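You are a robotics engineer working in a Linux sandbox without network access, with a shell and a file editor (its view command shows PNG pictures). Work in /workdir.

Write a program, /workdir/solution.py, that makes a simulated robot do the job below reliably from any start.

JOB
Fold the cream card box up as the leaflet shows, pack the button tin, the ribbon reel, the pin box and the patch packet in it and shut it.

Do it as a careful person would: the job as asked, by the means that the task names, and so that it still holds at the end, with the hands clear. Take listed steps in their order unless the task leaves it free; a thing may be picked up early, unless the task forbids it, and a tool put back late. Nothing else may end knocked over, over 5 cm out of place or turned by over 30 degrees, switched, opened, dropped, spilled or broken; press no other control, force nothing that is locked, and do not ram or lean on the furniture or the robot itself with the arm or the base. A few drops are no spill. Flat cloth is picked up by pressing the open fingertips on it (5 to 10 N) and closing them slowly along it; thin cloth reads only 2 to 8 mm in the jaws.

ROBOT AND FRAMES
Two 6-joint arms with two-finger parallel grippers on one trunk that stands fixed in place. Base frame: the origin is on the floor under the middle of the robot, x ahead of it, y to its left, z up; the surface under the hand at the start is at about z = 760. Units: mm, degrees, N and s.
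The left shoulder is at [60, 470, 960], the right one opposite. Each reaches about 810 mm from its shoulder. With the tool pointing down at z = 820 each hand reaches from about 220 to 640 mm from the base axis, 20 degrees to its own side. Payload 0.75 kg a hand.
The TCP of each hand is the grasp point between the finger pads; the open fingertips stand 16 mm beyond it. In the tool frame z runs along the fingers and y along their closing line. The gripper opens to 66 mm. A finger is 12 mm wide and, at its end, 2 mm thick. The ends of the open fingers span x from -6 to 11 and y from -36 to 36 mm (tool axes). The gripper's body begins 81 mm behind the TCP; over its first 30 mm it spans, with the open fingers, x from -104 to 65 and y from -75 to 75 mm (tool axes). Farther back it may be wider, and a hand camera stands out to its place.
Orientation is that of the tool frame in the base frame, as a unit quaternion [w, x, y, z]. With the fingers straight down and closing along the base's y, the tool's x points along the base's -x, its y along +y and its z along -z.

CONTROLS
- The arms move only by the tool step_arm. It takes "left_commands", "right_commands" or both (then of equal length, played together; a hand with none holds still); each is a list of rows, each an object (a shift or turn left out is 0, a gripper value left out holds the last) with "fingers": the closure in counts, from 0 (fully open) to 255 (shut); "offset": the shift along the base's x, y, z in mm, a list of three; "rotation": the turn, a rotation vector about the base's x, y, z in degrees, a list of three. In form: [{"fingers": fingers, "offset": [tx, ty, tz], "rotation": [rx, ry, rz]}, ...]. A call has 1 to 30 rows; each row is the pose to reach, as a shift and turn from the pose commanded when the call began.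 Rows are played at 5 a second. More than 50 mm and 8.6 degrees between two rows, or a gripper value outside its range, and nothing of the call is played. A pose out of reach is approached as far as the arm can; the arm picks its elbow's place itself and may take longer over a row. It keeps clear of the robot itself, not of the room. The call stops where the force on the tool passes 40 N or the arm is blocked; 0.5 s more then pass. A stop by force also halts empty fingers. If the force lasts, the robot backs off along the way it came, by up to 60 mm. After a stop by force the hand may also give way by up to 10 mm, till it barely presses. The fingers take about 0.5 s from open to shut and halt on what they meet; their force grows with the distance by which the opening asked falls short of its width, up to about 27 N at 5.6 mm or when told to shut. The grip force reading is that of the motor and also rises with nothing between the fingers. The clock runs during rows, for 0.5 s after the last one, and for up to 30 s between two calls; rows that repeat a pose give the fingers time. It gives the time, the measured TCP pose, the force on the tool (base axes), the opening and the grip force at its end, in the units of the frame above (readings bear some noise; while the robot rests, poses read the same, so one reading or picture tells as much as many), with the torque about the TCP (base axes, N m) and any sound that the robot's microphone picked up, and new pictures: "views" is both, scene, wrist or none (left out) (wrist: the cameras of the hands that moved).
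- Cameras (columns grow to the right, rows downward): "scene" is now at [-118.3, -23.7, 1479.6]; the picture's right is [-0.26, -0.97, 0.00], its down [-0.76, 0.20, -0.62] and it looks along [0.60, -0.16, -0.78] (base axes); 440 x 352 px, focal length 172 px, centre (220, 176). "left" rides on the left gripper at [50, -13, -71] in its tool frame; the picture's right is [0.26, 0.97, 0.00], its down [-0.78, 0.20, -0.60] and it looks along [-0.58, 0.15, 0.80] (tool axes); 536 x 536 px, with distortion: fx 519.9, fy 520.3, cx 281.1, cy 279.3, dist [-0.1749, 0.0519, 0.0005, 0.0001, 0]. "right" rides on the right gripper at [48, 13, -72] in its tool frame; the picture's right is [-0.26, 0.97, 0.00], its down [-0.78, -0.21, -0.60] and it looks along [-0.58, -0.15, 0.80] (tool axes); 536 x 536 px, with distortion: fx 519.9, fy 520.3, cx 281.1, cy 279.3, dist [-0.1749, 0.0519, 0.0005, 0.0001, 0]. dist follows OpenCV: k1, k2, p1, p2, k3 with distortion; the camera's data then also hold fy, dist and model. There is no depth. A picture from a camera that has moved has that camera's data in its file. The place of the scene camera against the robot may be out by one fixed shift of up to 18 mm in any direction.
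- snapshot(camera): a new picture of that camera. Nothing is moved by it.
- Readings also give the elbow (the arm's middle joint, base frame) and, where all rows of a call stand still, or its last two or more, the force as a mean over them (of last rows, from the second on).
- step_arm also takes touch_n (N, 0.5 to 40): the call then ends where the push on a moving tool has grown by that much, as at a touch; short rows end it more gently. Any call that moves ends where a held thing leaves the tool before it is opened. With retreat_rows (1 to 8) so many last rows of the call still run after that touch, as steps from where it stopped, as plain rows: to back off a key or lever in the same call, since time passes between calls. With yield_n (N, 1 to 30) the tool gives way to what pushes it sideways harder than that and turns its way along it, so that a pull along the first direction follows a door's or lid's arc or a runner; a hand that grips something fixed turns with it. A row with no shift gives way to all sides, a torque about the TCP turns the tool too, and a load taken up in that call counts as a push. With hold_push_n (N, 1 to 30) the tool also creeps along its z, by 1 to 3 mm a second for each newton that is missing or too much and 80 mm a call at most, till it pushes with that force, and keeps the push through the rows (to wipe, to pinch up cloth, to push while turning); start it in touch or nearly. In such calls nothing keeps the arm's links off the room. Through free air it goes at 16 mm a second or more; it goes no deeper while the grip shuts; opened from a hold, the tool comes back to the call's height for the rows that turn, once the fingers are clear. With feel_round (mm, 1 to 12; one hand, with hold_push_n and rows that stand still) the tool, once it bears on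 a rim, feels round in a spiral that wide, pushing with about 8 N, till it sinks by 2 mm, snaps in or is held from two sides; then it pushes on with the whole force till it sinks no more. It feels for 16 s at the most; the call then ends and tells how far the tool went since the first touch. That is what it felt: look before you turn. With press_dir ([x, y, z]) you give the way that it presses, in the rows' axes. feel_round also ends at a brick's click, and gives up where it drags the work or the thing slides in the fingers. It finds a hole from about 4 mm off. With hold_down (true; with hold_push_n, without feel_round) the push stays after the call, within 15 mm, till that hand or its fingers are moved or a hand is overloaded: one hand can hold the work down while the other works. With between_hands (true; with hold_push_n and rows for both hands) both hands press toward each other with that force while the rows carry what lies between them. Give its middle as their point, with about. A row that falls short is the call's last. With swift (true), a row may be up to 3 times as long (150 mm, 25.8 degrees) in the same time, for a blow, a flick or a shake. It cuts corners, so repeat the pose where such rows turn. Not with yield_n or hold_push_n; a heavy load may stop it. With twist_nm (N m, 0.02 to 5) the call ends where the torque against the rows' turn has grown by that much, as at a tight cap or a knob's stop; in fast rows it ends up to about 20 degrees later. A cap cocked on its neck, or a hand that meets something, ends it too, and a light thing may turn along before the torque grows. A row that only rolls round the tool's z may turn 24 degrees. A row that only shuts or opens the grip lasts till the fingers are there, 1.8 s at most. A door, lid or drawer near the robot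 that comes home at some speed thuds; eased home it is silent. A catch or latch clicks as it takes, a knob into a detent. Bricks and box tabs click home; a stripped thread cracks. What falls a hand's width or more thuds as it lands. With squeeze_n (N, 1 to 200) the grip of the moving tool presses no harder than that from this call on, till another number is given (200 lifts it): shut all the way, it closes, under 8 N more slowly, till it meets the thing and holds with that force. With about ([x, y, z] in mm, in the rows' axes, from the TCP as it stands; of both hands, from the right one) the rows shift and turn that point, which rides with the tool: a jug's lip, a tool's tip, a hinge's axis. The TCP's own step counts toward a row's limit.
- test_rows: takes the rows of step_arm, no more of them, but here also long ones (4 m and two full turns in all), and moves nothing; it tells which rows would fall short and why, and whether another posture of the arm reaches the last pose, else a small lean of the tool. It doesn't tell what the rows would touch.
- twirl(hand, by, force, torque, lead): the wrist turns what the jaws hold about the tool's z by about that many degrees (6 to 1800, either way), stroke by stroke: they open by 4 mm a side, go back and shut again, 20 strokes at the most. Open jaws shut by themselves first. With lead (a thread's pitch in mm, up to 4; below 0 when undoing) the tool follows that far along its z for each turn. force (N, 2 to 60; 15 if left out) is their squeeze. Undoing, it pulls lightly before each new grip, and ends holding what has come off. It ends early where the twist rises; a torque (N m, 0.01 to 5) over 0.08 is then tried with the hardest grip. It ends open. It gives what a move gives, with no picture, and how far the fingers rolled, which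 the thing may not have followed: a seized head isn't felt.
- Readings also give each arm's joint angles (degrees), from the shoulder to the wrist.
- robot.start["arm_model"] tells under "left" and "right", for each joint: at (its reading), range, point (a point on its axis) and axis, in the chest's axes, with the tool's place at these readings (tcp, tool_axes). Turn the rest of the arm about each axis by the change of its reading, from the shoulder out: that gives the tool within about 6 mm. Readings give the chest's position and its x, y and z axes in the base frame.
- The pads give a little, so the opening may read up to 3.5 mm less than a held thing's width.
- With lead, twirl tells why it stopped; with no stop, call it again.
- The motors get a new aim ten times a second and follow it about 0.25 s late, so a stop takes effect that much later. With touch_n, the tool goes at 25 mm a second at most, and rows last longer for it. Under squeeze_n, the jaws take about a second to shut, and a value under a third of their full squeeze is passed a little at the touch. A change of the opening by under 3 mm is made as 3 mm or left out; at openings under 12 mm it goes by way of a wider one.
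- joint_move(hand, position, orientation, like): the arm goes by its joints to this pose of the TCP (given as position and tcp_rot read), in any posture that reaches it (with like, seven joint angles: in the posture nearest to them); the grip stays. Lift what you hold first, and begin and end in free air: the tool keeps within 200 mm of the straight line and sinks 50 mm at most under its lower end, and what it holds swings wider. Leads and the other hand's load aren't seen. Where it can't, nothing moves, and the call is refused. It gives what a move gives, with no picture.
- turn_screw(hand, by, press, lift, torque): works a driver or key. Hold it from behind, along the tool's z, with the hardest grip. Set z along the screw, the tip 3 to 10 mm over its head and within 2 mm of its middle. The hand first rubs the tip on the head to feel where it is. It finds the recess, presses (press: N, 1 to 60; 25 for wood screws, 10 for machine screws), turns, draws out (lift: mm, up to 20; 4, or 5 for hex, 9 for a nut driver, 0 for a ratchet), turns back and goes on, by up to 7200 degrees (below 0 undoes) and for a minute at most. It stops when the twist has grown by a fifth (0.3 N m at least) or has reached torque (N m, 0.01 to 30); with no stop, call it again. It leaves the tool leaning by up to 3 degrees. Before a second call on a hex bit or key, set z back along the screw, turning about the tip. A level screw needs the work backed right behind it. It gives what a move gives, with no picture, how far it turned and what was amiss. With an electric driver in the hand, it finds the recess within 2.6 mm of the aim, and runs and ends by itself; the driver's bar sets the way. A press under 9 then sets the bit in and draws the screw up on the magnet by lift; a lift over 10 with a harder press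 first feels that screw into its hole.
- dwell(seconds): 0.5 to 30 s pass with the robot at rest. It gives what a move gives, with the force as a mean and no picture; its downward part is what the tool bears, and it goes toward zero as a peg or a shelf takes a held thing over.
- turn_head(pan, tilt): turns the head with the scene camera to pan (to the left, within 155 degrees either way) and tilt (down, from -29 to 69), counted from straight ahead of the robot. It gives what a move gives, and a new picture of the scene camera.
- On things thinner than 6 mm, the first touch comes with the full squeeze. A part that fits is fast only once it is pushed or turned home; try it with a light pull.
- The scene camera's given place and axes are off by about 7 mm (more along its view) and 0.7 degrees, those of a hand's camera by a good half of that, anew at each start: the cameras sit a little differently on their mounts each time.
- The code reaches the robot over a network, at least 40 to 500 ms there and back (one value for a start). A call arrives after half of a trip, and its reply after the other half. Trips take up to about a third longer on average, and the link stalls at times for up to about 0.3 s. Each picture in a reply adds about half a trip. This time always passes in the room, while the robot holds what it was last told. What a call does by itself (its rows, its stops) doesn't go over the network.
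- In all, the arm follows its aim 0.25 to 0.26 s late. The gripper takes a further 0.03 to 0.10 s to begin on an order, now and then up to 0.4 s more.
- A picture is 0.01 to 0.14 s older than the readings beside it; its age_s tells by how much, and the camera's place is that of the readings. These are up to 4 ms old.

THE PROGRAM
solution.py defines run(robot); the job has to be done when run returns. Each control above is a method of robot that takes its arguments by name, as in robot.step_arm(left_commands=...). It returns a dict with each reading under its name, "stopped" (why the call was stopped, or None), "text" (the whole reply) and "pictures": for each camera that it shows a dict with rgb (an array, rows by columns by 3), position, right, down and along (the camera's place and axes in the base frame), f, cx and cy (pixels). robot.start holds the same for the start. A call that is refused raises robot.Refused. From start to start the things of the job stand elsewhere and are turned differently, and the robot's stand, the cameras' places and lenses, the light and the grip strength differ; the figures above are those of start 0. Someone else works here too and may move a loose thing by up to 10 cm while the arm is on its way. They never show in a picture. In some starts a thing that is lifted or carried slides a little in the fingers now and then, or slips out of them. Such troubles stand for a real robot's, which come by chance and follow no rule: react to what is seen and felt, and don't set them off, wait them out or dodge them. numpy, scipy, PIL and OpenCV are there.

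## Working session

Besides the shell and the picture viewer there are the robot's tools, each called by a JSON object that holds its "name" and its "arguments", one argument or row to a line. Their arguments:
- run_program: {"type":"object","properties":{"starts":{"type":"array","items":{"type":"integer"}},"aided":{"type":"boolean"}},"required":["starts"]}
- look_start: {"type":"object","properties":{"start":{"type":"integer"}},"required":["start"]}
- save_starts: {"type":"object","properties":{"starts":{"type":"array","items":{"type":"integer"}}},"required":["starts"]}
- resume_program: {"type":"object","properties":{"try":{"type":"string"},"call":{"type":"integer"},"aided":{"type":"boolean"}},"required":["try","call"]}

Start 0 reads:
time_s: 0.0
left_position: [350.0, 40.2, 1022.2]
left_tcp_rot: [-0.005, 0.003, 1.0, 0.007]
left_wrist_force: [0.7, -0.7, 0.0]
left_moment: [0.03, 0.0, -0.01]
left_finger_gap: 65.9
left_grasp_force: 0.1
left_joint angles: [56.0, 36.9, 0.0, 42.0, 0.0, 102.1, 55.6]
left_elbow: [187.0, 281.1, 1164.2]
right_position: [358.8, -262.5, 1044.5]
right_tcp_rot: [-0.005, -0.001, 1.0, -0.005]
right_wrist_force: [-0.2, 0.2, 0.8]
right_moment: [0.0, 0.03, 0.0]
right_finger_gap: 65.9
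right_grasp_force: 0.1
right_joint angles: [34.9, 1.4, 0.0, 91.3, -0.1, 88.1, 34.7]
right_elbow: [115.0, -432.0, 1258.0]
chest position: [-0.0, -0.1, 959.9]
chest axes: [[1.0, -0.0002, 0.0], [0.0002, 1.0, 0.0], [0.0, 0.0, 1.0]]
head pan, tilt: [-15.0, 51.5]
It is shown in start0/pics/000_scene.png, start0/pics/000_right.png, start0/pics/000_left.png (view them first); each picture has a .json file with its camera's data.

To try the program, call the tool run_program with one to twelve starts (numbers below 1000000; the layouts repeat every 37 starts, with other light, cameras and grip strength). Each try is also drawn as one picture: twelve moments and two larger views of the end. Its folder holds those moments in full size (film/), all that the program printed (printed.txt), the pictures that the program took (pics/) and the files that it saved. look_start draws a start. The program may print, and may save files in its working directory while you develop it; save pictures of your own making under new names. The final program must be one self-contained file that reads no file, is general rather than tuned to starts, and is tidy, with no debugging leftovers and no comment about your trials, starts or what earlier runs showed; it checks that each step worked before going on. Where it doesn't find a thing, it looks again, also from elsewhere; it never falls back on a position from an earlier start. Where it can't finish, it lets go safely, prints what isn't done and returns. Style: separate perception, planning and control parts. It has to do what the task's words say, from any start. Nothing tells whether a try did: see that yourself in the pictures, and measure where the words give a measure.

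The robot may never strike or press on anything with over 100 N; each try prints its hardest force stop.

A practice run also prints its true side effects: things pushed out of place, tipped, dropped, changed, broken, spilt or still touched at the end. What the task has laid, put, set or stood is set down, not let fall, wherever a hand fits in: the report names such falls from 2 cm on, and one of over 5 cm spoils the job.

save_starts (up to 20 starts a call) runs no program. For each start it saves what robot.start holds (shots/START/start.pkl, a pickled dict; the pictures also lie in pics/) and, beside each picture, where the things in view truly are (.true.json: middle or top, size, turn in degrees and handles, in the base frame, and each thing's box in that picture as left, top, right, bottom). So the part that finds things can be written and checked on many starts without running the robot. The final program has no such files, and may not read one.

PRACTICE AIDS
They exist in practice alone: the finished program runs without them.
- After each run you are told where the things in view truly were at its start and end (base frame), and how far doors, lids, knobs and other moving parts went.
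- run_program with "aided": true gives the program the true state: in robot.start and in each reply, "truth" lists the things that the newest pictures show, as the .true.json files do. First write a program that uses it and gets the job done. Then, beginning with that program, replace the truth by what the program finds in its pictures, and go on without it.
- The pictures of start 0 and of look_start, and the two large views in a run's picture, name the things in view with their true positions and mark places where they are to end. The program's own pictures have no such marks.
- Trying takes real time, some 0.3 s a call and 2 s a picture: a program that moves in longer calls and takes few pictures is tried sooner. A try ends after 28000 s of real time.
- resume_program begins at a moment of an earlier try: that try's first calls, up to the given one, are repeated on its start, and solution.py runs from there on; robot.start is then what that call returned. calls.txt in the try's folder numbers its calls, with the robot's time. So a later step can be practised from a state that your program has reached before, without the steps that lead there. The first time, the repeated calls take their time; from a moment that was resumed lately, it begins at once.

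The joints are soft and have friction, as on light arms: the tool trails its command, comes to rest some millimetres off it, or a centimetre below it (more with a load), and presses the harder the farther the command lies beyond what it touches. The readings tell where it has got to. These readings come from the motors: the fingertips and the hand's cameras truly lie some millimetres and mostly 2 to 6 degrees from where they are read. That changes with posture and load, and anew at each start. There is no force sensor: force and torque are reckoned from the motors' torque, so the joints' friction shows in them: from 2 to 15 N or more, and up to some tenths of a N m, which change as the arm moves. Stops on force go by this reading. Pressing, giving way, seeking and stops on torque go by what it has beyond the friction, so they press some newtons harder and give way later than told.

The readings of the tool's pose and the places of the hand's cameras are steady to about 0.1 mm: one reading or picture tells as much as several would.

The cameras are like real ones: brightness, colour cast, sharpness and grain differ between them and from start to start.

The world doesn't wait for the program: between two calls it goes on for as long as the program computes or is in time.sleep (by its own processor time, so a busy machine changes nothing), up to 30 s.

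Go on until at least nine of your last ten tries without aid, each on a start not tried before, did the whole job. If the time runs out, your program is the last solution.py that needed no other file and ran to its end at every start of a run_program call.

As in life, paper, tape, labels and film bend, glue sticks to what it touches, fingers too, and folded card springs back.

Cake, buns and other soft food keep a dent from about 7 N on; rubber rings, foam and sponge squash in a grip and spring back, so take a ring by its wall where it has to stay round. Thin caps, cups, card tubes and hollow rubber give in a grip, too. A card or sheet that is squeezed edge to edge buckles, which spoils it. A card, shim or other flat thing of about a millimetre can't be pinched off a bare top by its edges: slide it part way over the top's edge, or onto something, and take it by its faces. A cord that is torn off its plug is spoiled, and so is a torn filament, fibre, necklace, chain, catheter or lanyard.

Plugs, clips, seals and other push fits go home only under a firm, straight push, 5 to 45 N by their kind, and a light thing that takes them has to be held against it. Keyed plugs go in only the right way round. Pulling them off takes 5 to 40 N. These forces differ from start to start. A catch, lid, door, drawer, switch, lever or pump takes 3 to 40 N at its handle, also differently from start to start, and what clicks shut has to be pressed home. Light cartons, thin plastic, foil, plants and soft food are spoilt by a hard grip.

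```bash
cd /workdir; ls -laR . | head -50; cat start0/pics/*.json; nproc; free -g; python3 -c "import numpy, scipy, cv2, PIL; print(numpy.__version__, scipy.__version__, cv2.__version__, PIL.__version__)"; python3 --version; pip list 2>/dev/null
```

```text
.:
total 16
drwxr-xr-x  4 agent agent 4096 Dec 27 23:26 .
drwxr-xr-x 22 root  root  4096 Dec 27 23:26 ..
drwxr-xr-x  2 agent agent 4096 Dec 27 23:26 pics
drwxr-xr-x  3 agent agent 4096 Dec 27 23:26 start0

./pics:
total 8
drwxr-xr-x 2 agent agent 4096 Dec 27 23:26 .
drwxr-xr-x 4 agent agent 4096 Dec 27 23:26 ..

./start0:
total 12
drwxr-xr-x 3 agent agent 4096 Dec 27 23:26 .
drwxr-xr-x 4 agent agent 4096 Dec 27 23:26 ..
drwxr-xr-x 2 agent agent 4096 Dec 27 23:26 pics

./start0/pics:
total 980
drwxr-xr-x 2 agent agent   4096 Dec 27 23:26 .
drwxr-xr-x 3 agent agent   4096 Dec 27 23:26 ..
-rw-r--r-- 1 agent agent    271 Jan  1  1970 000_left.json
-rw-r--r-- 1 agent agent 413542 Jan  1  1970 000_left.png
-rw-r--r-- 1 agent agent    275 Jan  1  1970 000_right.json
-rw-r--r-- 1 agent agent 335774 Jan  1  1970 000_right.png
-rw-r--r-- 1 agent agent    196 Jan  1  1970 000_scene.json
-rw-r--r-- 1 agent agent 231032 Jan  1  1970 000_scene.png
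{"position": [301.2, 26.0, 1094.1], "right": [-0.2502, 0.968, 0.0163], "down": [0.7823, 0.1922, 0.5924], "along": [0.5705, 0.161, -0.8055], "f": 519.9, "cx": 281.1, "cy": 279.3, "fy": 520.3, "dist": [-0.1749, 0.0519, 0.0005, 0.0001, 0], "model": "radial", "age_s": 0.027}{"position": [310.5, -249.1, 1118.0], "right": [0.2547, 0.9669, -0.0123], "down": [0.7821, -0.1985, 0.5907], "along": [0.5688, -0.16, -0.8068], "f": 519.9, "cx": 281.1, "cy": 279.3, "fy": 520.3, "dist": [-0.1749, 0.0519, 0.0005, 0.0001, 0], "model": "radial", "age_s": 0.022}{"position": [-118.3, -23.7, 1479.6], "right": [-0.2583, -0.9661, 0.0], "down": [-0.756, 0.2021, -0.6225], "along": [0.6014, -0.1608, -0.7826], "f": 171.9, "cx": 220.0, "cy": 176.0, "age_s": 0.02}2
               total        used        free      shared  buff/cache   available
Mem:               3           0           3           0           0           3
Swap:              0           0           0
2.3.5 1.16.1 4.12.0 12.3.0
Python 3.13.15
```

View /workdir/start0/pics/000_scene.png

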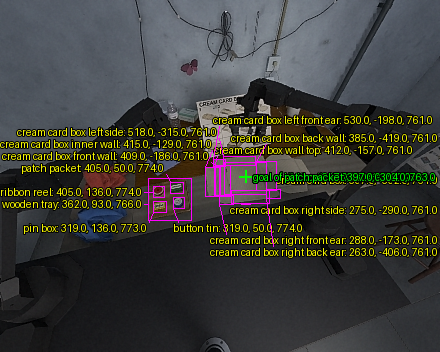

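View /workdir/start0/pics/000_right.png

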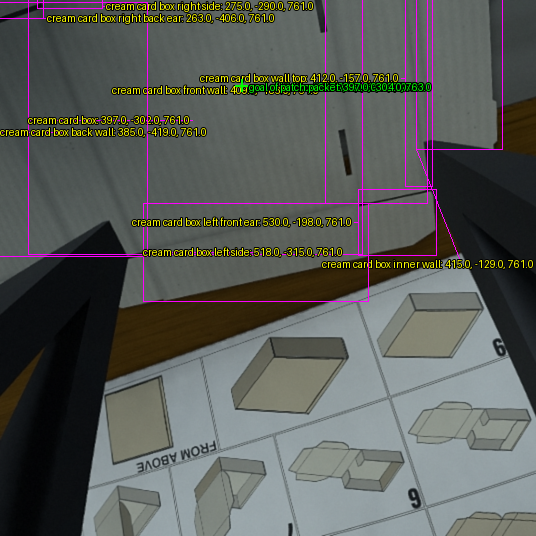

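View /workdir/start0/pics/000_left.png

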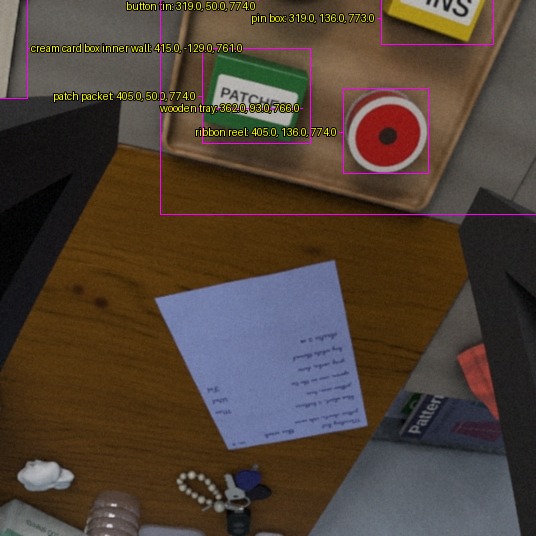

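{"name": "save_starts", "arguments": {
  "starts": [0,1,2,3,4,5,6,7,8,9,10,11,12,13,14,15,16,17,18,19]
}}

```text
shots/0: start.pkl, pics/000_scene.true.json, pics/000_right.true.json, pics/000_left.true.json
shots/1: start.pkl, pics/000_scene.true.json, pics/000_right.true.json, pics/000_left.true.json
shots/2: start.pkl, pics/000_scene.true.json, pics/000_right.true.json, pics/000_left.true.json
shots/3: start.pkl, pics/000_scene.true.json, pics/000_right.true.json, pics/000_left.true.json
shots/4: start.pkl, pics/000_scene.true.json, pics/000_right.true.json, pics/000_left.true.json
shots/5: start.pkl, pics/000_scene.true.json, pics/000_right.true.json, pics/000_left.true.json
shots/6: start.pkl, pics/000_scene.true.json, pics/000_right.true.json, pics/000_left.true.json
shots/7: start.pkl, pics/000_scene.true.json, pics/000_right.true.json, pics/000_left.true.json
shots/8: start.pkl, pics/000_scene.true.json, pics/000_right.true.json, pics/000_left.true.json
shots/9: start.pkl, pics/000_scene.true.json, pics/000_right.true.json, pics/000_left.true.json
shots/10: start.pkl, pics/000_scene.true.json, pics/000_right.true.json, pics/000_left.true.json
shots/11: start.pkl, pics/000_scene.true.json, pics/000_right.true.json, pics/000_left.true.json
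shots/12: start.pkl, pics/000_scene.true.json, pics/000_right.true.json, pics/000_left.true.json
shots/13: start.pkl, pics/000_scene.true.json, pics/000_right.true.json, pics/000_left.true.json
shots/14: start.pkl, pics/000_scene.true.json, pics/000_right.true.json, pics/000_left.true.json
shots/15: start.pkl, pics/000_scene.true.json, pics/000_right.true.json, pics/000_left.true.json
shots/16: start.pkl, pics/000_scene.true.json, pics/000_right.true.json, pics/000_left.true.json
shots/17: start.pkl, pics/000_scene.true.json, pics/000_right.true.json, pics/000_left.true.json
shots/18: start.pkl, pics/000_scene.true.json, pics/000_right.true.json, pics/000_left.true.json
shots/19: start.pkl, pics/000_scene.true.json, pics/000_right.true.json, pics/000_left.true.json
```

{"name": "look_start", "arguments": {
  "start": 1
}}

```text
time_s: 0.0
left_position: [348.8, 47.4, 965.1]
left_tcp_rot: [-0.005, 0.003, 1.0, 0.007]
left_wrist_force: [-0.4, 0.4, 0.3]
left_moment: [0.0, 0.0, 0.01]
left_finger_gap: 65.9
left_grasp_force: 0.1
left_joint angles: [55.6, 33.6, 0.0, 58.8, 0.0, 88.6, 55.3]
left_elbow: [181.9, 291.9, 1177.1]
right_position: [302.6, -183.2, 1083.8]
right_tcp_rot: [-0.004, -0.002, 1.0, -0.006]
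right_wrist_force: [-0.4, 0.7, 0.1]
right_moment: [0.0, -0.01, 0.01]
right_finger_gap: 65.9
right_grasp_force: 0.1
right_joint angles: [49.8, 3.9, 0.0, 80.6, 0.0, 96.3, 49.6]
right_elbow: [112.0, -409.1, 1255.0]
chest position: [-0.1, 0.1, 960.1]
chest axes: [[1.0, -0.0002, 0.0], [0.0002, 1.0, 0.0], [0.0, 0.0, 1.0]]
head pan, tilt: [-11.5, 60.0]
pictures: runs/002_start1/pics/000_scene.png, runs/002_start1/pics/000_right.png, runs/002_start1/pics/000_left.png
```

```bash
cd /workdir; ls -R shots/0; cat shots/0/pics/000_scene.true.json; echo; python3 -c "
import pickle
s=pickle.load(open('shots/0/start.pkl','rb'))
for k,v in s.items():
    if k=='pictures':
        for c,p in v.items():
            print(c,{a:(b if a!='rgb' else b.shape) for a,b in p.items()})
    else: print(k,repr(v))
"
```

```text
shots/0:
pics
start.pkl

shots/0/pics:
000_left.json
000_left.png
000_left.true.json
000_right.json
000_right.png
000_right.true.json
000_scene.json
000_scene.png
000_scene.true.json
{"time_s": 0.0, "things": [{"name": "cream card box", "centre": [397.0, -302.0, 761.0], "size": [193.0, 183.0, 3.0], "yaw": 174.0, "tilt": 0, "foot_top_z": [760.0, 763.0], "box": [224, 162, 266, 194]}, {"name": "button tin", "centre": [319.0, 50.0, 774.0], "size": [49.0, 49.0, 20.0], "yaw": 90.0, "tilt": 0, "foot_top_z": [764.0, 784.0], "box": [173, 197, 184, 208]}, {"name": "cream card box inside", "top": [397.0, -304.0, 763.0], "size": [166.0, 146.0], "yaw": 174.0}, {"name": "ribbon reel", "centre": [405.0, 136.0, 774.0], "size": [50.0, 50.0, 20.0], "yaw": 90.0, "tilt": 0, "foot_top_z": [764.0, 784.0], "box": [153, 186, 164, 197]}, {"name": "pin box", "centre": [319.0, 136.0, 773.0], "size": [52.0, 36.0, 18.0], "yaw": 90.0, "tilt": 0, "foot_top_z": [764.0, 782.0], "box": [153, 201, 166, 212]},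 {"name": "patch packet", "centre": [405.0, 50.0, 774.0], "size": [56.0, 42.0, 20.0], "yaw": 90.0, "tilt": 0, "foot_top_z": [764.0, 784.0], "box": [170, 182, 183, 193]}, {"name": "wooden tray", "centre": [362.0, 93.0, 766.0], "size": [190.0, 190.0, 12.0], "yaw": 90.0, "tilt": 0, "foot_top_z": [760.0, 772.0], "box": [148, 178, 191, 220]}, {"name": "cream card box right side", "centre": [275.0, -290.0, 761.0], "moves": "turns", "axis": [0.1, 0.99, 0.0], "pivot": [301.0, -292.0, 761.0], "now": 0.0, "shut_open": [90.0, 0.0], "box": [231, 190, 269, 203]}, {"name": "cream card box front wall", "centre": [409.0, -186.0, 761.0], "moves": "turns", "axis": [0.99, -0.1, 0.0], "pivot": [406.0, -211.0, 761.0], "now": -0.0, "shut_open": [90.0, 0.0], "box": [215, 165, 230, 196]}, {"name": "cream card box right front ear", "centre": [288.0, -173.0, 761.0], "handles": [[294.0, -151.0, 761.0]], "moves": "turns", "axis": [0.99, -0.1, 0.0], "pivot": [284.0, -202.0, 761.0], "now": -0.0, "shut_open": [90.0, 0.0], "box": [219, 195, 233, 204]}, {"name": "cream card box wall top", "centre": [412.0, -157.0, 761.0], "moves": "turns", "axis": [0.99, -0.1, 0.0], "pivot": [411.0, -160.0, 761.0], "now": 0.0, "shut_open": [90.0, 0.0], "box": [214, 167, 220, 195]}, {"name": "cream card box inner wall", "centre": [415.0, -129.0, 761.0], "handles": [[417.0, -112.0, 761.0]], "moves": "turns", "axis": [0.99, -0.1, 0.0], "pivot": [412.0, -154.0, 761.0], "now": 0.0, "shut_open": [90.0, 0.0], "box": [205, 167, 219, 196]}, {"name": "cream card box back wall", "centre": [385.0, -419.0, 761.0], "moves": "turns", "axis": [-0.99, 0.1, 0.0], "pivot": [387.0, -393.0, 761.0], "now": -0.0, "shut_open": [90.0, 0.0], "box": [256, 161, 276, 190]}, {"name": "cream card box left side", "centre": [518.0, -315.0, 761.0], "moves":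 "turns", "axis": [-0.1, -0.99, 0.0], "pivot": [493.0, -312.0, 761.0], "now": -0.0, "shut_open": [90.0, 0.0], "box": [223, 156, 255, 165]}, {"name": "cream card box right back ear", "centre": [263.0, -406.0, 761.0], "handles": [[265.0, -428.0, 761.0]], "moves": "turns", "axis": [-0.99, 0.1, 0.0], "pivot": [266.0, -377.0, 761.0], "now": 0.0, "shut_open": [90.0, 0.0], "box": [266, 189, 280, 198]}, {"name": "cream card box left front ear", "centre": [530.0, -198.0, 761.0], "handles": [[522.0, -174.0, 761.0]], "moves": "turns", "axis": [0.99, -0.1, 0.0], "pivot": [528.0, -227.0, 761.0], "now": -0.0, "shut_open": [90.0, 0.0], "box": [213, 159, 225, 166]}]}
stopped None
text 'time_s: 0.0\nleft_position: [350.0, 40.2, 1022.2]\nleft_tcp_rot: [-0.005, 0.003, 1.0, 0.007]\nleft_wrist_force: [0.7, -0.7, 0.0]\nleft_moment: [0.03, 0.0, -0.01]\nleft_finger_gap: 65.9\nleft_grasp_force: 0.1\nleft_joint angles: [56.0, 36.9, 0.0, 42.0, 0.0, 102.1, 55.6]\nleft_elbow: [187.0, 281.1, 1164.2]\nright_position: [358.8, -262.5, 1044.5]\nright_tcp_rot: [-0.005, -0.001, 1.0, -0.005]\nright_wrist_force: [-0.2, 0.2, 0.8]\nright_moment: [0.0, 0.03, 0.0]\nright_finger_gap: 65.9\nright_grasp_force: 0.1\nright_joint angles: [34.9, 1.4, 0.0, 91.3, -0.1, 88.1, 34.7]\nright_elbow: [115.0, -432.0, 1258.0]\nchest position: [-0.0, -0.1, 959.9]\nchest axes: [[1.0, -0.0002, 0.0], [0.0002, 1.0, 0.0], [0.0, 0.0, 1.0]]\nhead pan, tilt: [-15.0, 51.5]'
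time_s 0.0
left_position [350.0, 40.2, 1022.2]
left_tcp_rot [-0.005, 0.003, 1.0, 0.007]
left_wrist_force [0.7, -0.7, 0.0]
left_moment [0.03, 0.0, -0.01]
left_finger_gap 65.9
left_grasp_force 0.1
left_joint angles [56.0, 36.9, 0.0, 42.0, 0.0, 102.1, 55.6]
left_elbow [187.0, 281.1, 1164.2]
right_position [358.8, -262.5, 1044.5]
right_tcp_rot [-0.005, -0.001, 1.0, -0.005]
right_wrist_force [-0.2, 0.2, 0.8]
right_moment [0.0, 0.03, 0.0]
right_finger_gap 65.9
right_grasp_force 0.1
right_joint angles [34.9, 1.4, 0.0, 91.3, -0.1, 88.1, 34.7]
right_elbow [115.0, -432.0, 1258.0]
chest position [-0.0, -0.1, 959.9]
chest axes [[1.0, -0.0002, 0.0], [0.0002, 1.0, 0.0], [0.0, 0.0, 1.0]]
head pan, tilt [-15.0, 51.5]
scene {'position': array([-118.3,  -23.7, 1479.6]), 'right': array([-0.2583, -0.9661,  0.    ]), 'down': array([-0.756 ,  0.2021, -0.6225]), 'along': array([ 0.6014, -0.1608, -0.7826]), 'f': 171.9, 'cx': 220.0, 'cy': 176.0, 'age_s': 0.02, 'rgb': (352, 440, 3)}
right {'position': array([ 310.5, -249.1, 1118. ]), 'right': array([ 0.2547,  0.9669, -0.0123]), 'down': array([ 0.7821, -0.1985,  0.5907]), 'along': array([ 0.5688, -0.16  , -0.8068]), 'f': 519.9, 'cx': 281.1, 'cy': 279.3, 'fy': 520.3, 'dist': array([-1.749e-01,  5.190e-02,  5.000e-04,  1.000e-04,  0.000e+00]), 'model': 'radial', 'age_s': 0.022, 'rgb': (536, 536, 3)}
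left {'position': array([ 301.2,   26. , 1094.1]), 'right': array([-0.2502,  0.968 ,  0.0163]), 'down': array([0.7823, 0.1922, 0.5924]), 'along': array([ 0.5705,  0.161 , -0.8055]), 'f': 519.9, 'cx': 281.1, 'cy': 279.3, 'fy': 520.3, 'dist': array([-1.749e-01,  5.190e-02,  5.000e-04,  1.000e-04,  0.000e+00]), 'model': 'radial', 'age_s': 0.027, 'rgb': (536, 536, 3)}
arm_model {'left': {'at': [55.98, 36.89, 0.01, 42.01, 0.02, 102.14, 55.64], 'range': [[-175.0, 175.0], [-104.0, 70.0], [0.0, 0.0], [2.0, 178.0], [-175.0, 175.0], [-105.0, 126.0], [-175.0, 175.0]], 'point': [[60.0, 470.0, -48.0], [60.0, 470.0, 0.0], [60.0, 470.0, 0.0], [187.4, 281.3, 204.2], [297.2, 118.6, 242.7], [352.1, 37.3, 262.0], [351.0, 38.8, 157.3]], 'axis': [[0.0, 0.0, -1.0], [0.8289, 0.5594, 0.0], [0.0, 0.0, 0.0], [0.8289, 0.5594, 0.0], [-0.5489, 0.8134, -0.1926], [0.8289, 0.5594, -0.0004], [0.0103, -0.0147, 0.9998]], 'slides': [False, False, False, False, False, False, False], 'tcp': [350.1, 40.2, 62.3], 'tool_axes': [[-0.9999, 0.0051, 0.0096], [0.0053, 0.9999, 0.0146], [-0.0096, 0.0147, -0.9998]]}, 'right': {'at': [34.87, 1.44, 0.0, 91.27, -0.09, 88.14, 34.72], 'range': [[-175.0, 175.0], [-104.0, 70.0], [0.0, 0.0], [2.0, 178.0], [-175.0, 175.0], [-105.0, 126.0], [-175.0, 175.0]], 'point': [[60.0, -470.0, -48.1], [60.0, -470.0, 0.0], [60.0, -470.0, 0.0], [115.0, -431.7, 298.4], [278.9, -317.4, 289.0], [360.9, -260.3, 284.3], [359.7, -261.4, 179.5]], 'axis': [[0.0, 0.0, 1.0], [-0.5717, 0.8204, 0.0], [0.0, 0.0, 0.0], [-0.5717, 0.8204, 0.0], [0.8195, 0.5711, -0.0472], [-0.5718, 0.8204, -0.0016], [-0.0113, -0.0097, -0.9999]], 'slides': [False, False, False, False, False, False, False], 'tcp': [358.7, -262.3, 84.5], 'tool_axes': [[-0.9999, -0.0018, 0.0105], [-0.0019, 1.0, -0.0097], [-0.0105, -0.0097, -0.9999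]]}}
```

View /workdir/runs/002_start1/pics/000_scene.png

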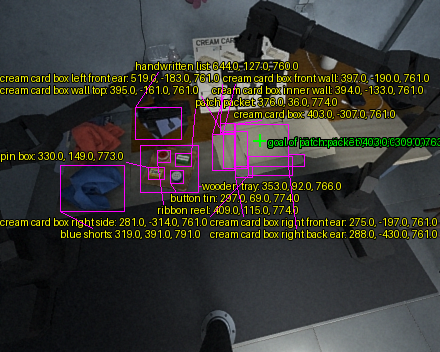

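```bash
cd /workdir; mkdir -p v; python3 -c "
import cv2, numpy as np
ims=[]
for i in range(12):
    im=cv2.imread(f'shots/{i}/pics/000_scene.png')
    ims.append(im)
M=np.vstack([np.hstack(ims[r*3:r*3+3]) for r in range(4)])
cv2.imwrite('v/scenes.png',M)
im=cv2.imread('shots/0/pics/000_scene.png')
cv2.imwrite('v/s0.png',cv2.resize(im[70:260,100:400],None,fx=4.5,fy=4.5,interpolation=cv2.INTER_CUBIC))
ims=[]
for i in range(12):
    im=cv2.imread(f'shots/{i}/pics/000_right.png')
    ims.append(cv2.resize(im,(400,400)))
M=np.vstack([np.hstack(ims[r*4:r*4+4]) for r in range(3)])
cv2.imwrite('v/rights.png',M)
"
python3 -c "
import json
for i in range(20):
    T={}
    for c in ['scene','left','right']:
        for t in json.load(open(f'shots/{i}/pics/000_{c}.true.json'))['things']: T[t['name']]=t
    print(i,[(n,T[n].get('centre'),T[n].get('yaw'),T[n].get('size')) for n in ['cream card box','wooden tray'] if n in T])
    print('    ',[(n,T[n].get('centre'),T[n].get('yaw'),T[n].get('size')) for n in ['button tin','ribbon reel','pin box','patch packet'] if n in T])
    print('    ',[n for n in T if 'cream card box' not in n and n not in ['button tin','ribbon reel','pin box','patch packet','wooden tray']])
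"
```

```text
0 [('cream card box', [397.0, -302.0, 761.0], 174.0, [193.0, 183.0, 3.0]), ('wooden tray', [362.0, 93.0, 766.0], 90.0, [190.0, 190.0, 12.0])]
     [('button tin', [319.0, 50.0, 774.0], 90.0, [49.0, 49.0, 20.0]), ('ribbon reel', [405.0, 136.0, 774.0], 90.0, [50.0, 50.0, 20.0]), ('pin box', [319.0, 136.0, 773.0], 90.0, [52.0, 36.0, 18.0]), ('patch packet', [405.0, 50.0, 774.0], 90.0, [56.0, 42.0, 20.0])]
     []
1 [('cream card box', [403.0, -307.0, 761.0], -177.0, [193.0, 183.0, 3.0]), ('wooden tray', [353.0, 92.0, 766.0], 67.0, [190.0, 190.0, 12.0])]
     [('button tin', [297.0, 69.0, 774.0], 67.0, [49.0, 49.0, 20.0]), ('ribbon reel', [409.0, 115.0, 774.0], 67.0, [50.0, 50.0, 20.0]), ('pin box', [330.0, 149.0, 773.0], 67.0, [52.0, 36.0, 18.0]), ('patch packet', [376.0, 36.0, 774.0], 67.0, [56.0, 42.0, 20.0])]
     ['handwritten list', 'blue shorts']
2 [('cream card box', [455.0, -252.0, 761.0], -178.0, [193.0, 183.0, 3.0]), ('wooden tray', [417.0, 123.0, 766.0], -92.0, [190.0, 190.0, 12.0])]
     [('button tin', [461.0, 165.0, 774.0], -92.0, [49.0, 49.0, 20.0]), ('ribbon reel', [372.0, 82.0, 774.0], -92.0, [50.0, 50.0, 20.0]), ('pin box', [458.0, 79.0, 773.0], -92.0, [52.0, 36.0, 18.0]), ('patch packet', [375.0, 168.0, 774.0], -92.0, [56.0, 42.0, 20.0])]
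     ['blue shorts']
3 [('cream card box', [382.0, -309.0, 761.0], -178.0, [193.0, 183.0, 3.0]), ('wooden tray', [360.0, 114.0, 766.0], 126.0, [190.0, 190.0, 12.0])]
     [('button tin', [350.0, 54.0, 774.0], 126.0, [49.0, 49.0, 20.0]), ('ribbon reel', [370.0, 174.0, 774.0], 126.0, [50.0, 50.0, 20.0]), ('pin box', [300.0, 124.0, 773.0], 126.0, [52.0, 36.0, 18.0]), ('patch packet', [420.0, 104.0, 774.0], 126.0, [56.0, 42.0, 20.0])]
     []
4 [('cream card box', [403.0, -257.0, 761.0], -171.0, [193.0, 183.0, 3.0]), ('wooden tray', [389.0, 135.0, 766.0], 79.0, [190.0, 190.0, 12.0])]
     [('button tin', [338.0, 101.0, 774.0], 79.0, [49.0, 49.0, 20.0]), ('ribbon reel', [439.0, 169.0, 774.0], 79.0, [50.0, 50.0, 20.0]), ('pin box', [355.0, 185.0, 773.0], 79.0, [52.0, 36.0, 18.0]), ('patch packet', [423.0, 84.0, 774.0], 79.0, [56.0, 42.0, 20.0])]
     ['blue shorts']
5 [('cream card box', [445.0, -250.0, 761.0], 180.0, [193.0, 183.0, 3.0]), ('wooden tray', [378.0, 128.0, 766.0], -93.0, [190.0, 190.0, 12.0])]
     [('button tin', [423.0, 169.0, 774.0], -93.0, [49.0, 49.0, 20.0]), ('ribbon reel', [333.0, 87.0, 774.0], -93.0, [50.0, 50.0, 20.0]), ('pin box', [419.0, 83.0, 773.0], -93.0, [52.0, 36.0, 18.0]), ('patch packet', [337.0, 173.0, 774.0], -93.0, [56.0, 42.0, 20.0])]
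     []
6 [('cream card box', [479.0, -407.0, 761.0], 168.0, [193.0, 183.0, 3.0]), ('wooden tray', [460.0, 33.0, 766.0], 48.0, [190.0, 190.0, 12.0])]
     [('button tin', [399.0, 30.0, 774.0], 48.0, [49.0, 49.0, 20.0]), ('ribbon reel', [521.0, 37.0, 774.0], 48.0, [50.0, 50.0, 20.0]), ('pin box', [457.0, 94.0, 773.0], 48.0, [52.0, 36.0, 18.0]), ('patch packet', [463.0, -27.0, 774.0], 48.0, [56.0, 42.0, 20.0])]
     []
7 [('cream card box', [445.0, -350.0, 762.0], 180.0, [193.0, 183.0, 3.0]), ('wooden tray', [441.0, 72.0, 766.0], -17.0, [190.0, 190.0, 12.0])]
     [('button tin', [412.0, 126.0, 774.0], -17.0, [49.0, 49.0, 20.0]), ('ribbon reel', [470.0, 18.0, 774.0], -17.0, [50.0, 50.0, 20.0]), ('pin box', [495.0, 101.0, 773.0], -17.0, [52.0, 36.0, 18.0]), ('patch packet', [387.0, 43.0, 774.0], -17.0, [56.0, 42.0, 20.0])]
     ['blue shorts']
8 [('cream card box', [501.0, -303.0, 761.0], -178.0, [193.0, 183.0, 3.0]), ('wooden tray', [458.0, 88.0, 766.0], 116.0, [190.0, 190.0, 12.0])]
     [('button tin', [438.0, 31.0, 774.0], 116.0, [49.0, 49.0, 20.0]), ('ribbon reel', [478.0, 145.0, 774.0], 116.0, [50.0, 50.0, 20.0]), ('pin box', [401.0, 108.0, 773.0], 116.0, [52.0, 36.0, 18.0]), ('patch packet', [515.0, 68.0, 774.0], 116.0, [56.0, 42.0, 20.0])]
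     ['blue shorts']
9 [('cream card box', [495.0, -400.0, 761.0], 180.0, [193.0, 183.0, 3.0]), ('wooden tray', [428.0, 16.0, 766.0], 101.0, [190.0, 190.0, 12.0])]
     [('button tin', [394.0, -34.0, 774.0], 101.0, [49.0, 49.0, 20.0]), ('ribbon reel', [462.0, 67.0, 774.0], 101.0, [50.0, 50.0, 20.0]), ('pin box', [378.0, 50.0, 773.0], 101.0, [52.0, 36.0, 18.0]), ('patch packet', [479.0, -18.0, 774.0], 101.0, [56.0, 42.0, 20.0])]
     ['blue shorts']
10 [('cream card box', [394.0, -154.0, 761.0], 169.0, [193.0, 183.0, 3.0]), ('wooden tray', [399.0, 209.0, 766.0], -175.0, [190.0, 190.0, 12.0])]
     [('button tin', [445.0, 169.0, 774.0], -175.0, [49.0, 49.0, 20.0]), ('ribbon reel', [353.0, 248.0, 774.0], -175.0, [50.0, 50.0, 20.0]), ('pin box', [359.0, 163.0, 773.0], -175.0, [52.0, 36.0, 18.0]), ('patch packet', [438.0, 255.0, 774.0], -175.0, [56.0, 42.0, 20.0])]
     []
11 [('cream card box', [392.0, -350.0, 762.0], -164.0, [193.0, 183.0, 3.0]), ('wooden tray', [434.0, 87.0, 766.0], 109.0, [190.0, 190.0, 12.0])]
     [('button tin', [407.0, 32.0, 774.0], 109.0, [49.0, 49.0, 20.0]), ('ribbon reel', [461.0, 142.0, 774.0], 109.0, [50.0, 50.0, 20.0]), ('pin box', [379.0, 114.0, 773.0], 109.0, [52.0, 36.0, 18.0]), ('patch packet', [489.0, 60.0, 774.0], 109.0, [56.0, 42.0, 20.0])]
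     ['blue shorts']
12 [('cream card box', [510.0, -403.0, 761.0], -179.0, [193.0, 183.0, 3.0]), ('wooden tray', [472.0, 28.0, 766.0], 145.0, [190.0, 190.0, 12.0])]
     [('button tin', [482.0, -32.0, 774.0], 145.0, [49.0, 49.0, 20.0]), ('ribbon reel', [461.0, 87.0, 774.0], 145.0, [50.0, 50.0, 20.0]), ('pin box', [412.0, 17.0, 773.0], 145.0, [52.0, 36.0, 18.0]), ('patch packet', [531.0, 38.0, 774.0], 145.0, [56.0, 42.0, 20.0])]
     ['blue shorts']
13 [('cream card box', [461.0, -402.0, 761.0], -170.0, [193.0, 183.0, 3.0]), ('wooden tray', [435.0, 25.0, 766.0], 169.0, [190.0, 190.0, 12.0])]
     [('button tin', [469.0, -26.0, 774.0], 169.0, [49.0, 49.0, 20.0]), ('ribbon reel', [402.0, 75.0, 774.0], 169.0, [50.0, 50.0, 20.0]), ('pin box', [385.0, -9.0, 773.0], 169.0, [52.0, 36.0, 18.0]), ('patch packet', [486.0, 58.0, 774.0], 169.0, [56.0, 42.0, 20.0])]
     ['blue shorts']
14 [('cream card box', [347.0, -204.0, 761.0], -175.0, [193.0, 183.0, 3.0]), ('wooden tray', [385.0, 135.0, 766.0], -87.0, [190.0, 190.0, 12.0])]
     [('button tin', [426.0, 180.0, 774.0], -87.0, [49.0, 49.0, 20.0]), ('ribbon reel', [344.0, 89.0, 774.0], -87.0, [50.0, 50.0, 20.0]), ('pin box', [430.0, 94.0, 773.0], -87.0, [52.0, 36.0, 18.0]), ('patch packet', [340.0, 175.0, 774.0], -87.0, [56.0, 42.0, 20.0])]
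     []
15 [('cream card box', [423.0, -255.0, 761.0], -177.0, [193.0, 183.0, 3.0]), ('wooden tray', [385.0, 75.0, 766.0], -172.0, [190.0, 190.0, 12.0])]
     [('button tin', [434.0, 39.0, 774.0], -172.0, [49.0, 49.0, 20.0]), ('ribbon reel', [336.0, 112.0, 774.0], -172.0, [50.0, 50.0, 20.0]), ('pin box', [349.0, 27.0, 773.0], -172.0, [52.0, 36.0, 18.0]), ('patch packet', [421.0, 124.0, 774.0], -172.0, [56.0, 42.0, 20.0])]
     []
16 [('cream card box', [377.0, -151.0, 761.0], -179.0, [193.0, 183.0, 3.0]), ('wooden tray', [379.0, 208.0, 766.0], 165.0, [190.0, 190.0, 12.0])]
     [('button tin', [409.0, 155.0, 774.0], 165.0, [49.0, 49.0, 20.0]), ('ribbon reel', [348.0, 260.0, 774.0], 165.0, [50.0, 50.0, 20.0]), ('pin box', [326.0, 177.0, 773.0], 165.0, [52.0, 36.0, 18.0]), ('patch packet', [431.0, 238.0, 774.0], 165.0, [56.0, 42.0, 20.0])]
     []
17 [('cream card box', [392.0, -303.0, 761.0], 174.0, [193.0, 183.0, 3.0]), ('wooden tray', [381.0, 83.0, 766.0], 95.0, [190.0, 190.0, 12.0])]
     [('button tin', [342.0, 37.0, 774.0], 95.0, [49.0, 49.0, 20.0]), ('ribbon reel', [420.0, 130.0, 774.0], 95.0, [50.0, 50.0, 20.0]), ('pin box', [334.0, 123.0, 773.0], 95.0, [52.0, 36.0, 18.0]), ('patch packet', [427.0, 44.0, 774.0], 95.0, [56.0, 42.0, 20.0])]
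     ['handwritten list', 'blue shorts']
18 [('cream card box', [416.0, -153.0, 761.0], -159.0, [193.0, 183.0, 3.0]), ('wooden tray', [408.0, 181.0, 766.0], 102.0, [190.0, 190.0, 12.0])]
     [('button tin', [375.0, 130.0, 774.0], 102.0, [49.0, 49.0, 20.0]), ('ribbon reel', [441.0, 232.0, 774.0], 102.0, [50.0, 50.0, 20.0]), ('pin box', [357.0, 214.0, 773.0], 102.0, [52.0, 36.0, 18.0]), ('patch packet', [459.0, 148.0, 774.0], 102.0, [56.0, 42.0, 20.0])]
     []
19 [('cream card box', [395.0, -300.0, 761.0], 180.0, [193.0, 183.0, 3.0]), ('wooden tray', [372.0, 107.0, 766.0], -106.0, [190.0, 190.0, 12.0])]
     [('button tin', [425.0, 136.0, 774.0], -106.0, [49.0, 49.0, 20.0]), ('ribbon reel', [319.0, 77.0, 774.0], -106.0, [50.0, 50.0, 20.0]), ('pin box', [402.0, 53.0, 773.0], -106.0, [52.0, 36.0, 18.0]), ('patch packet', [342.0, 160.0, 774.0], -106.0, [56.0, 42.0, 20.0])]
     ['leaflet']
```

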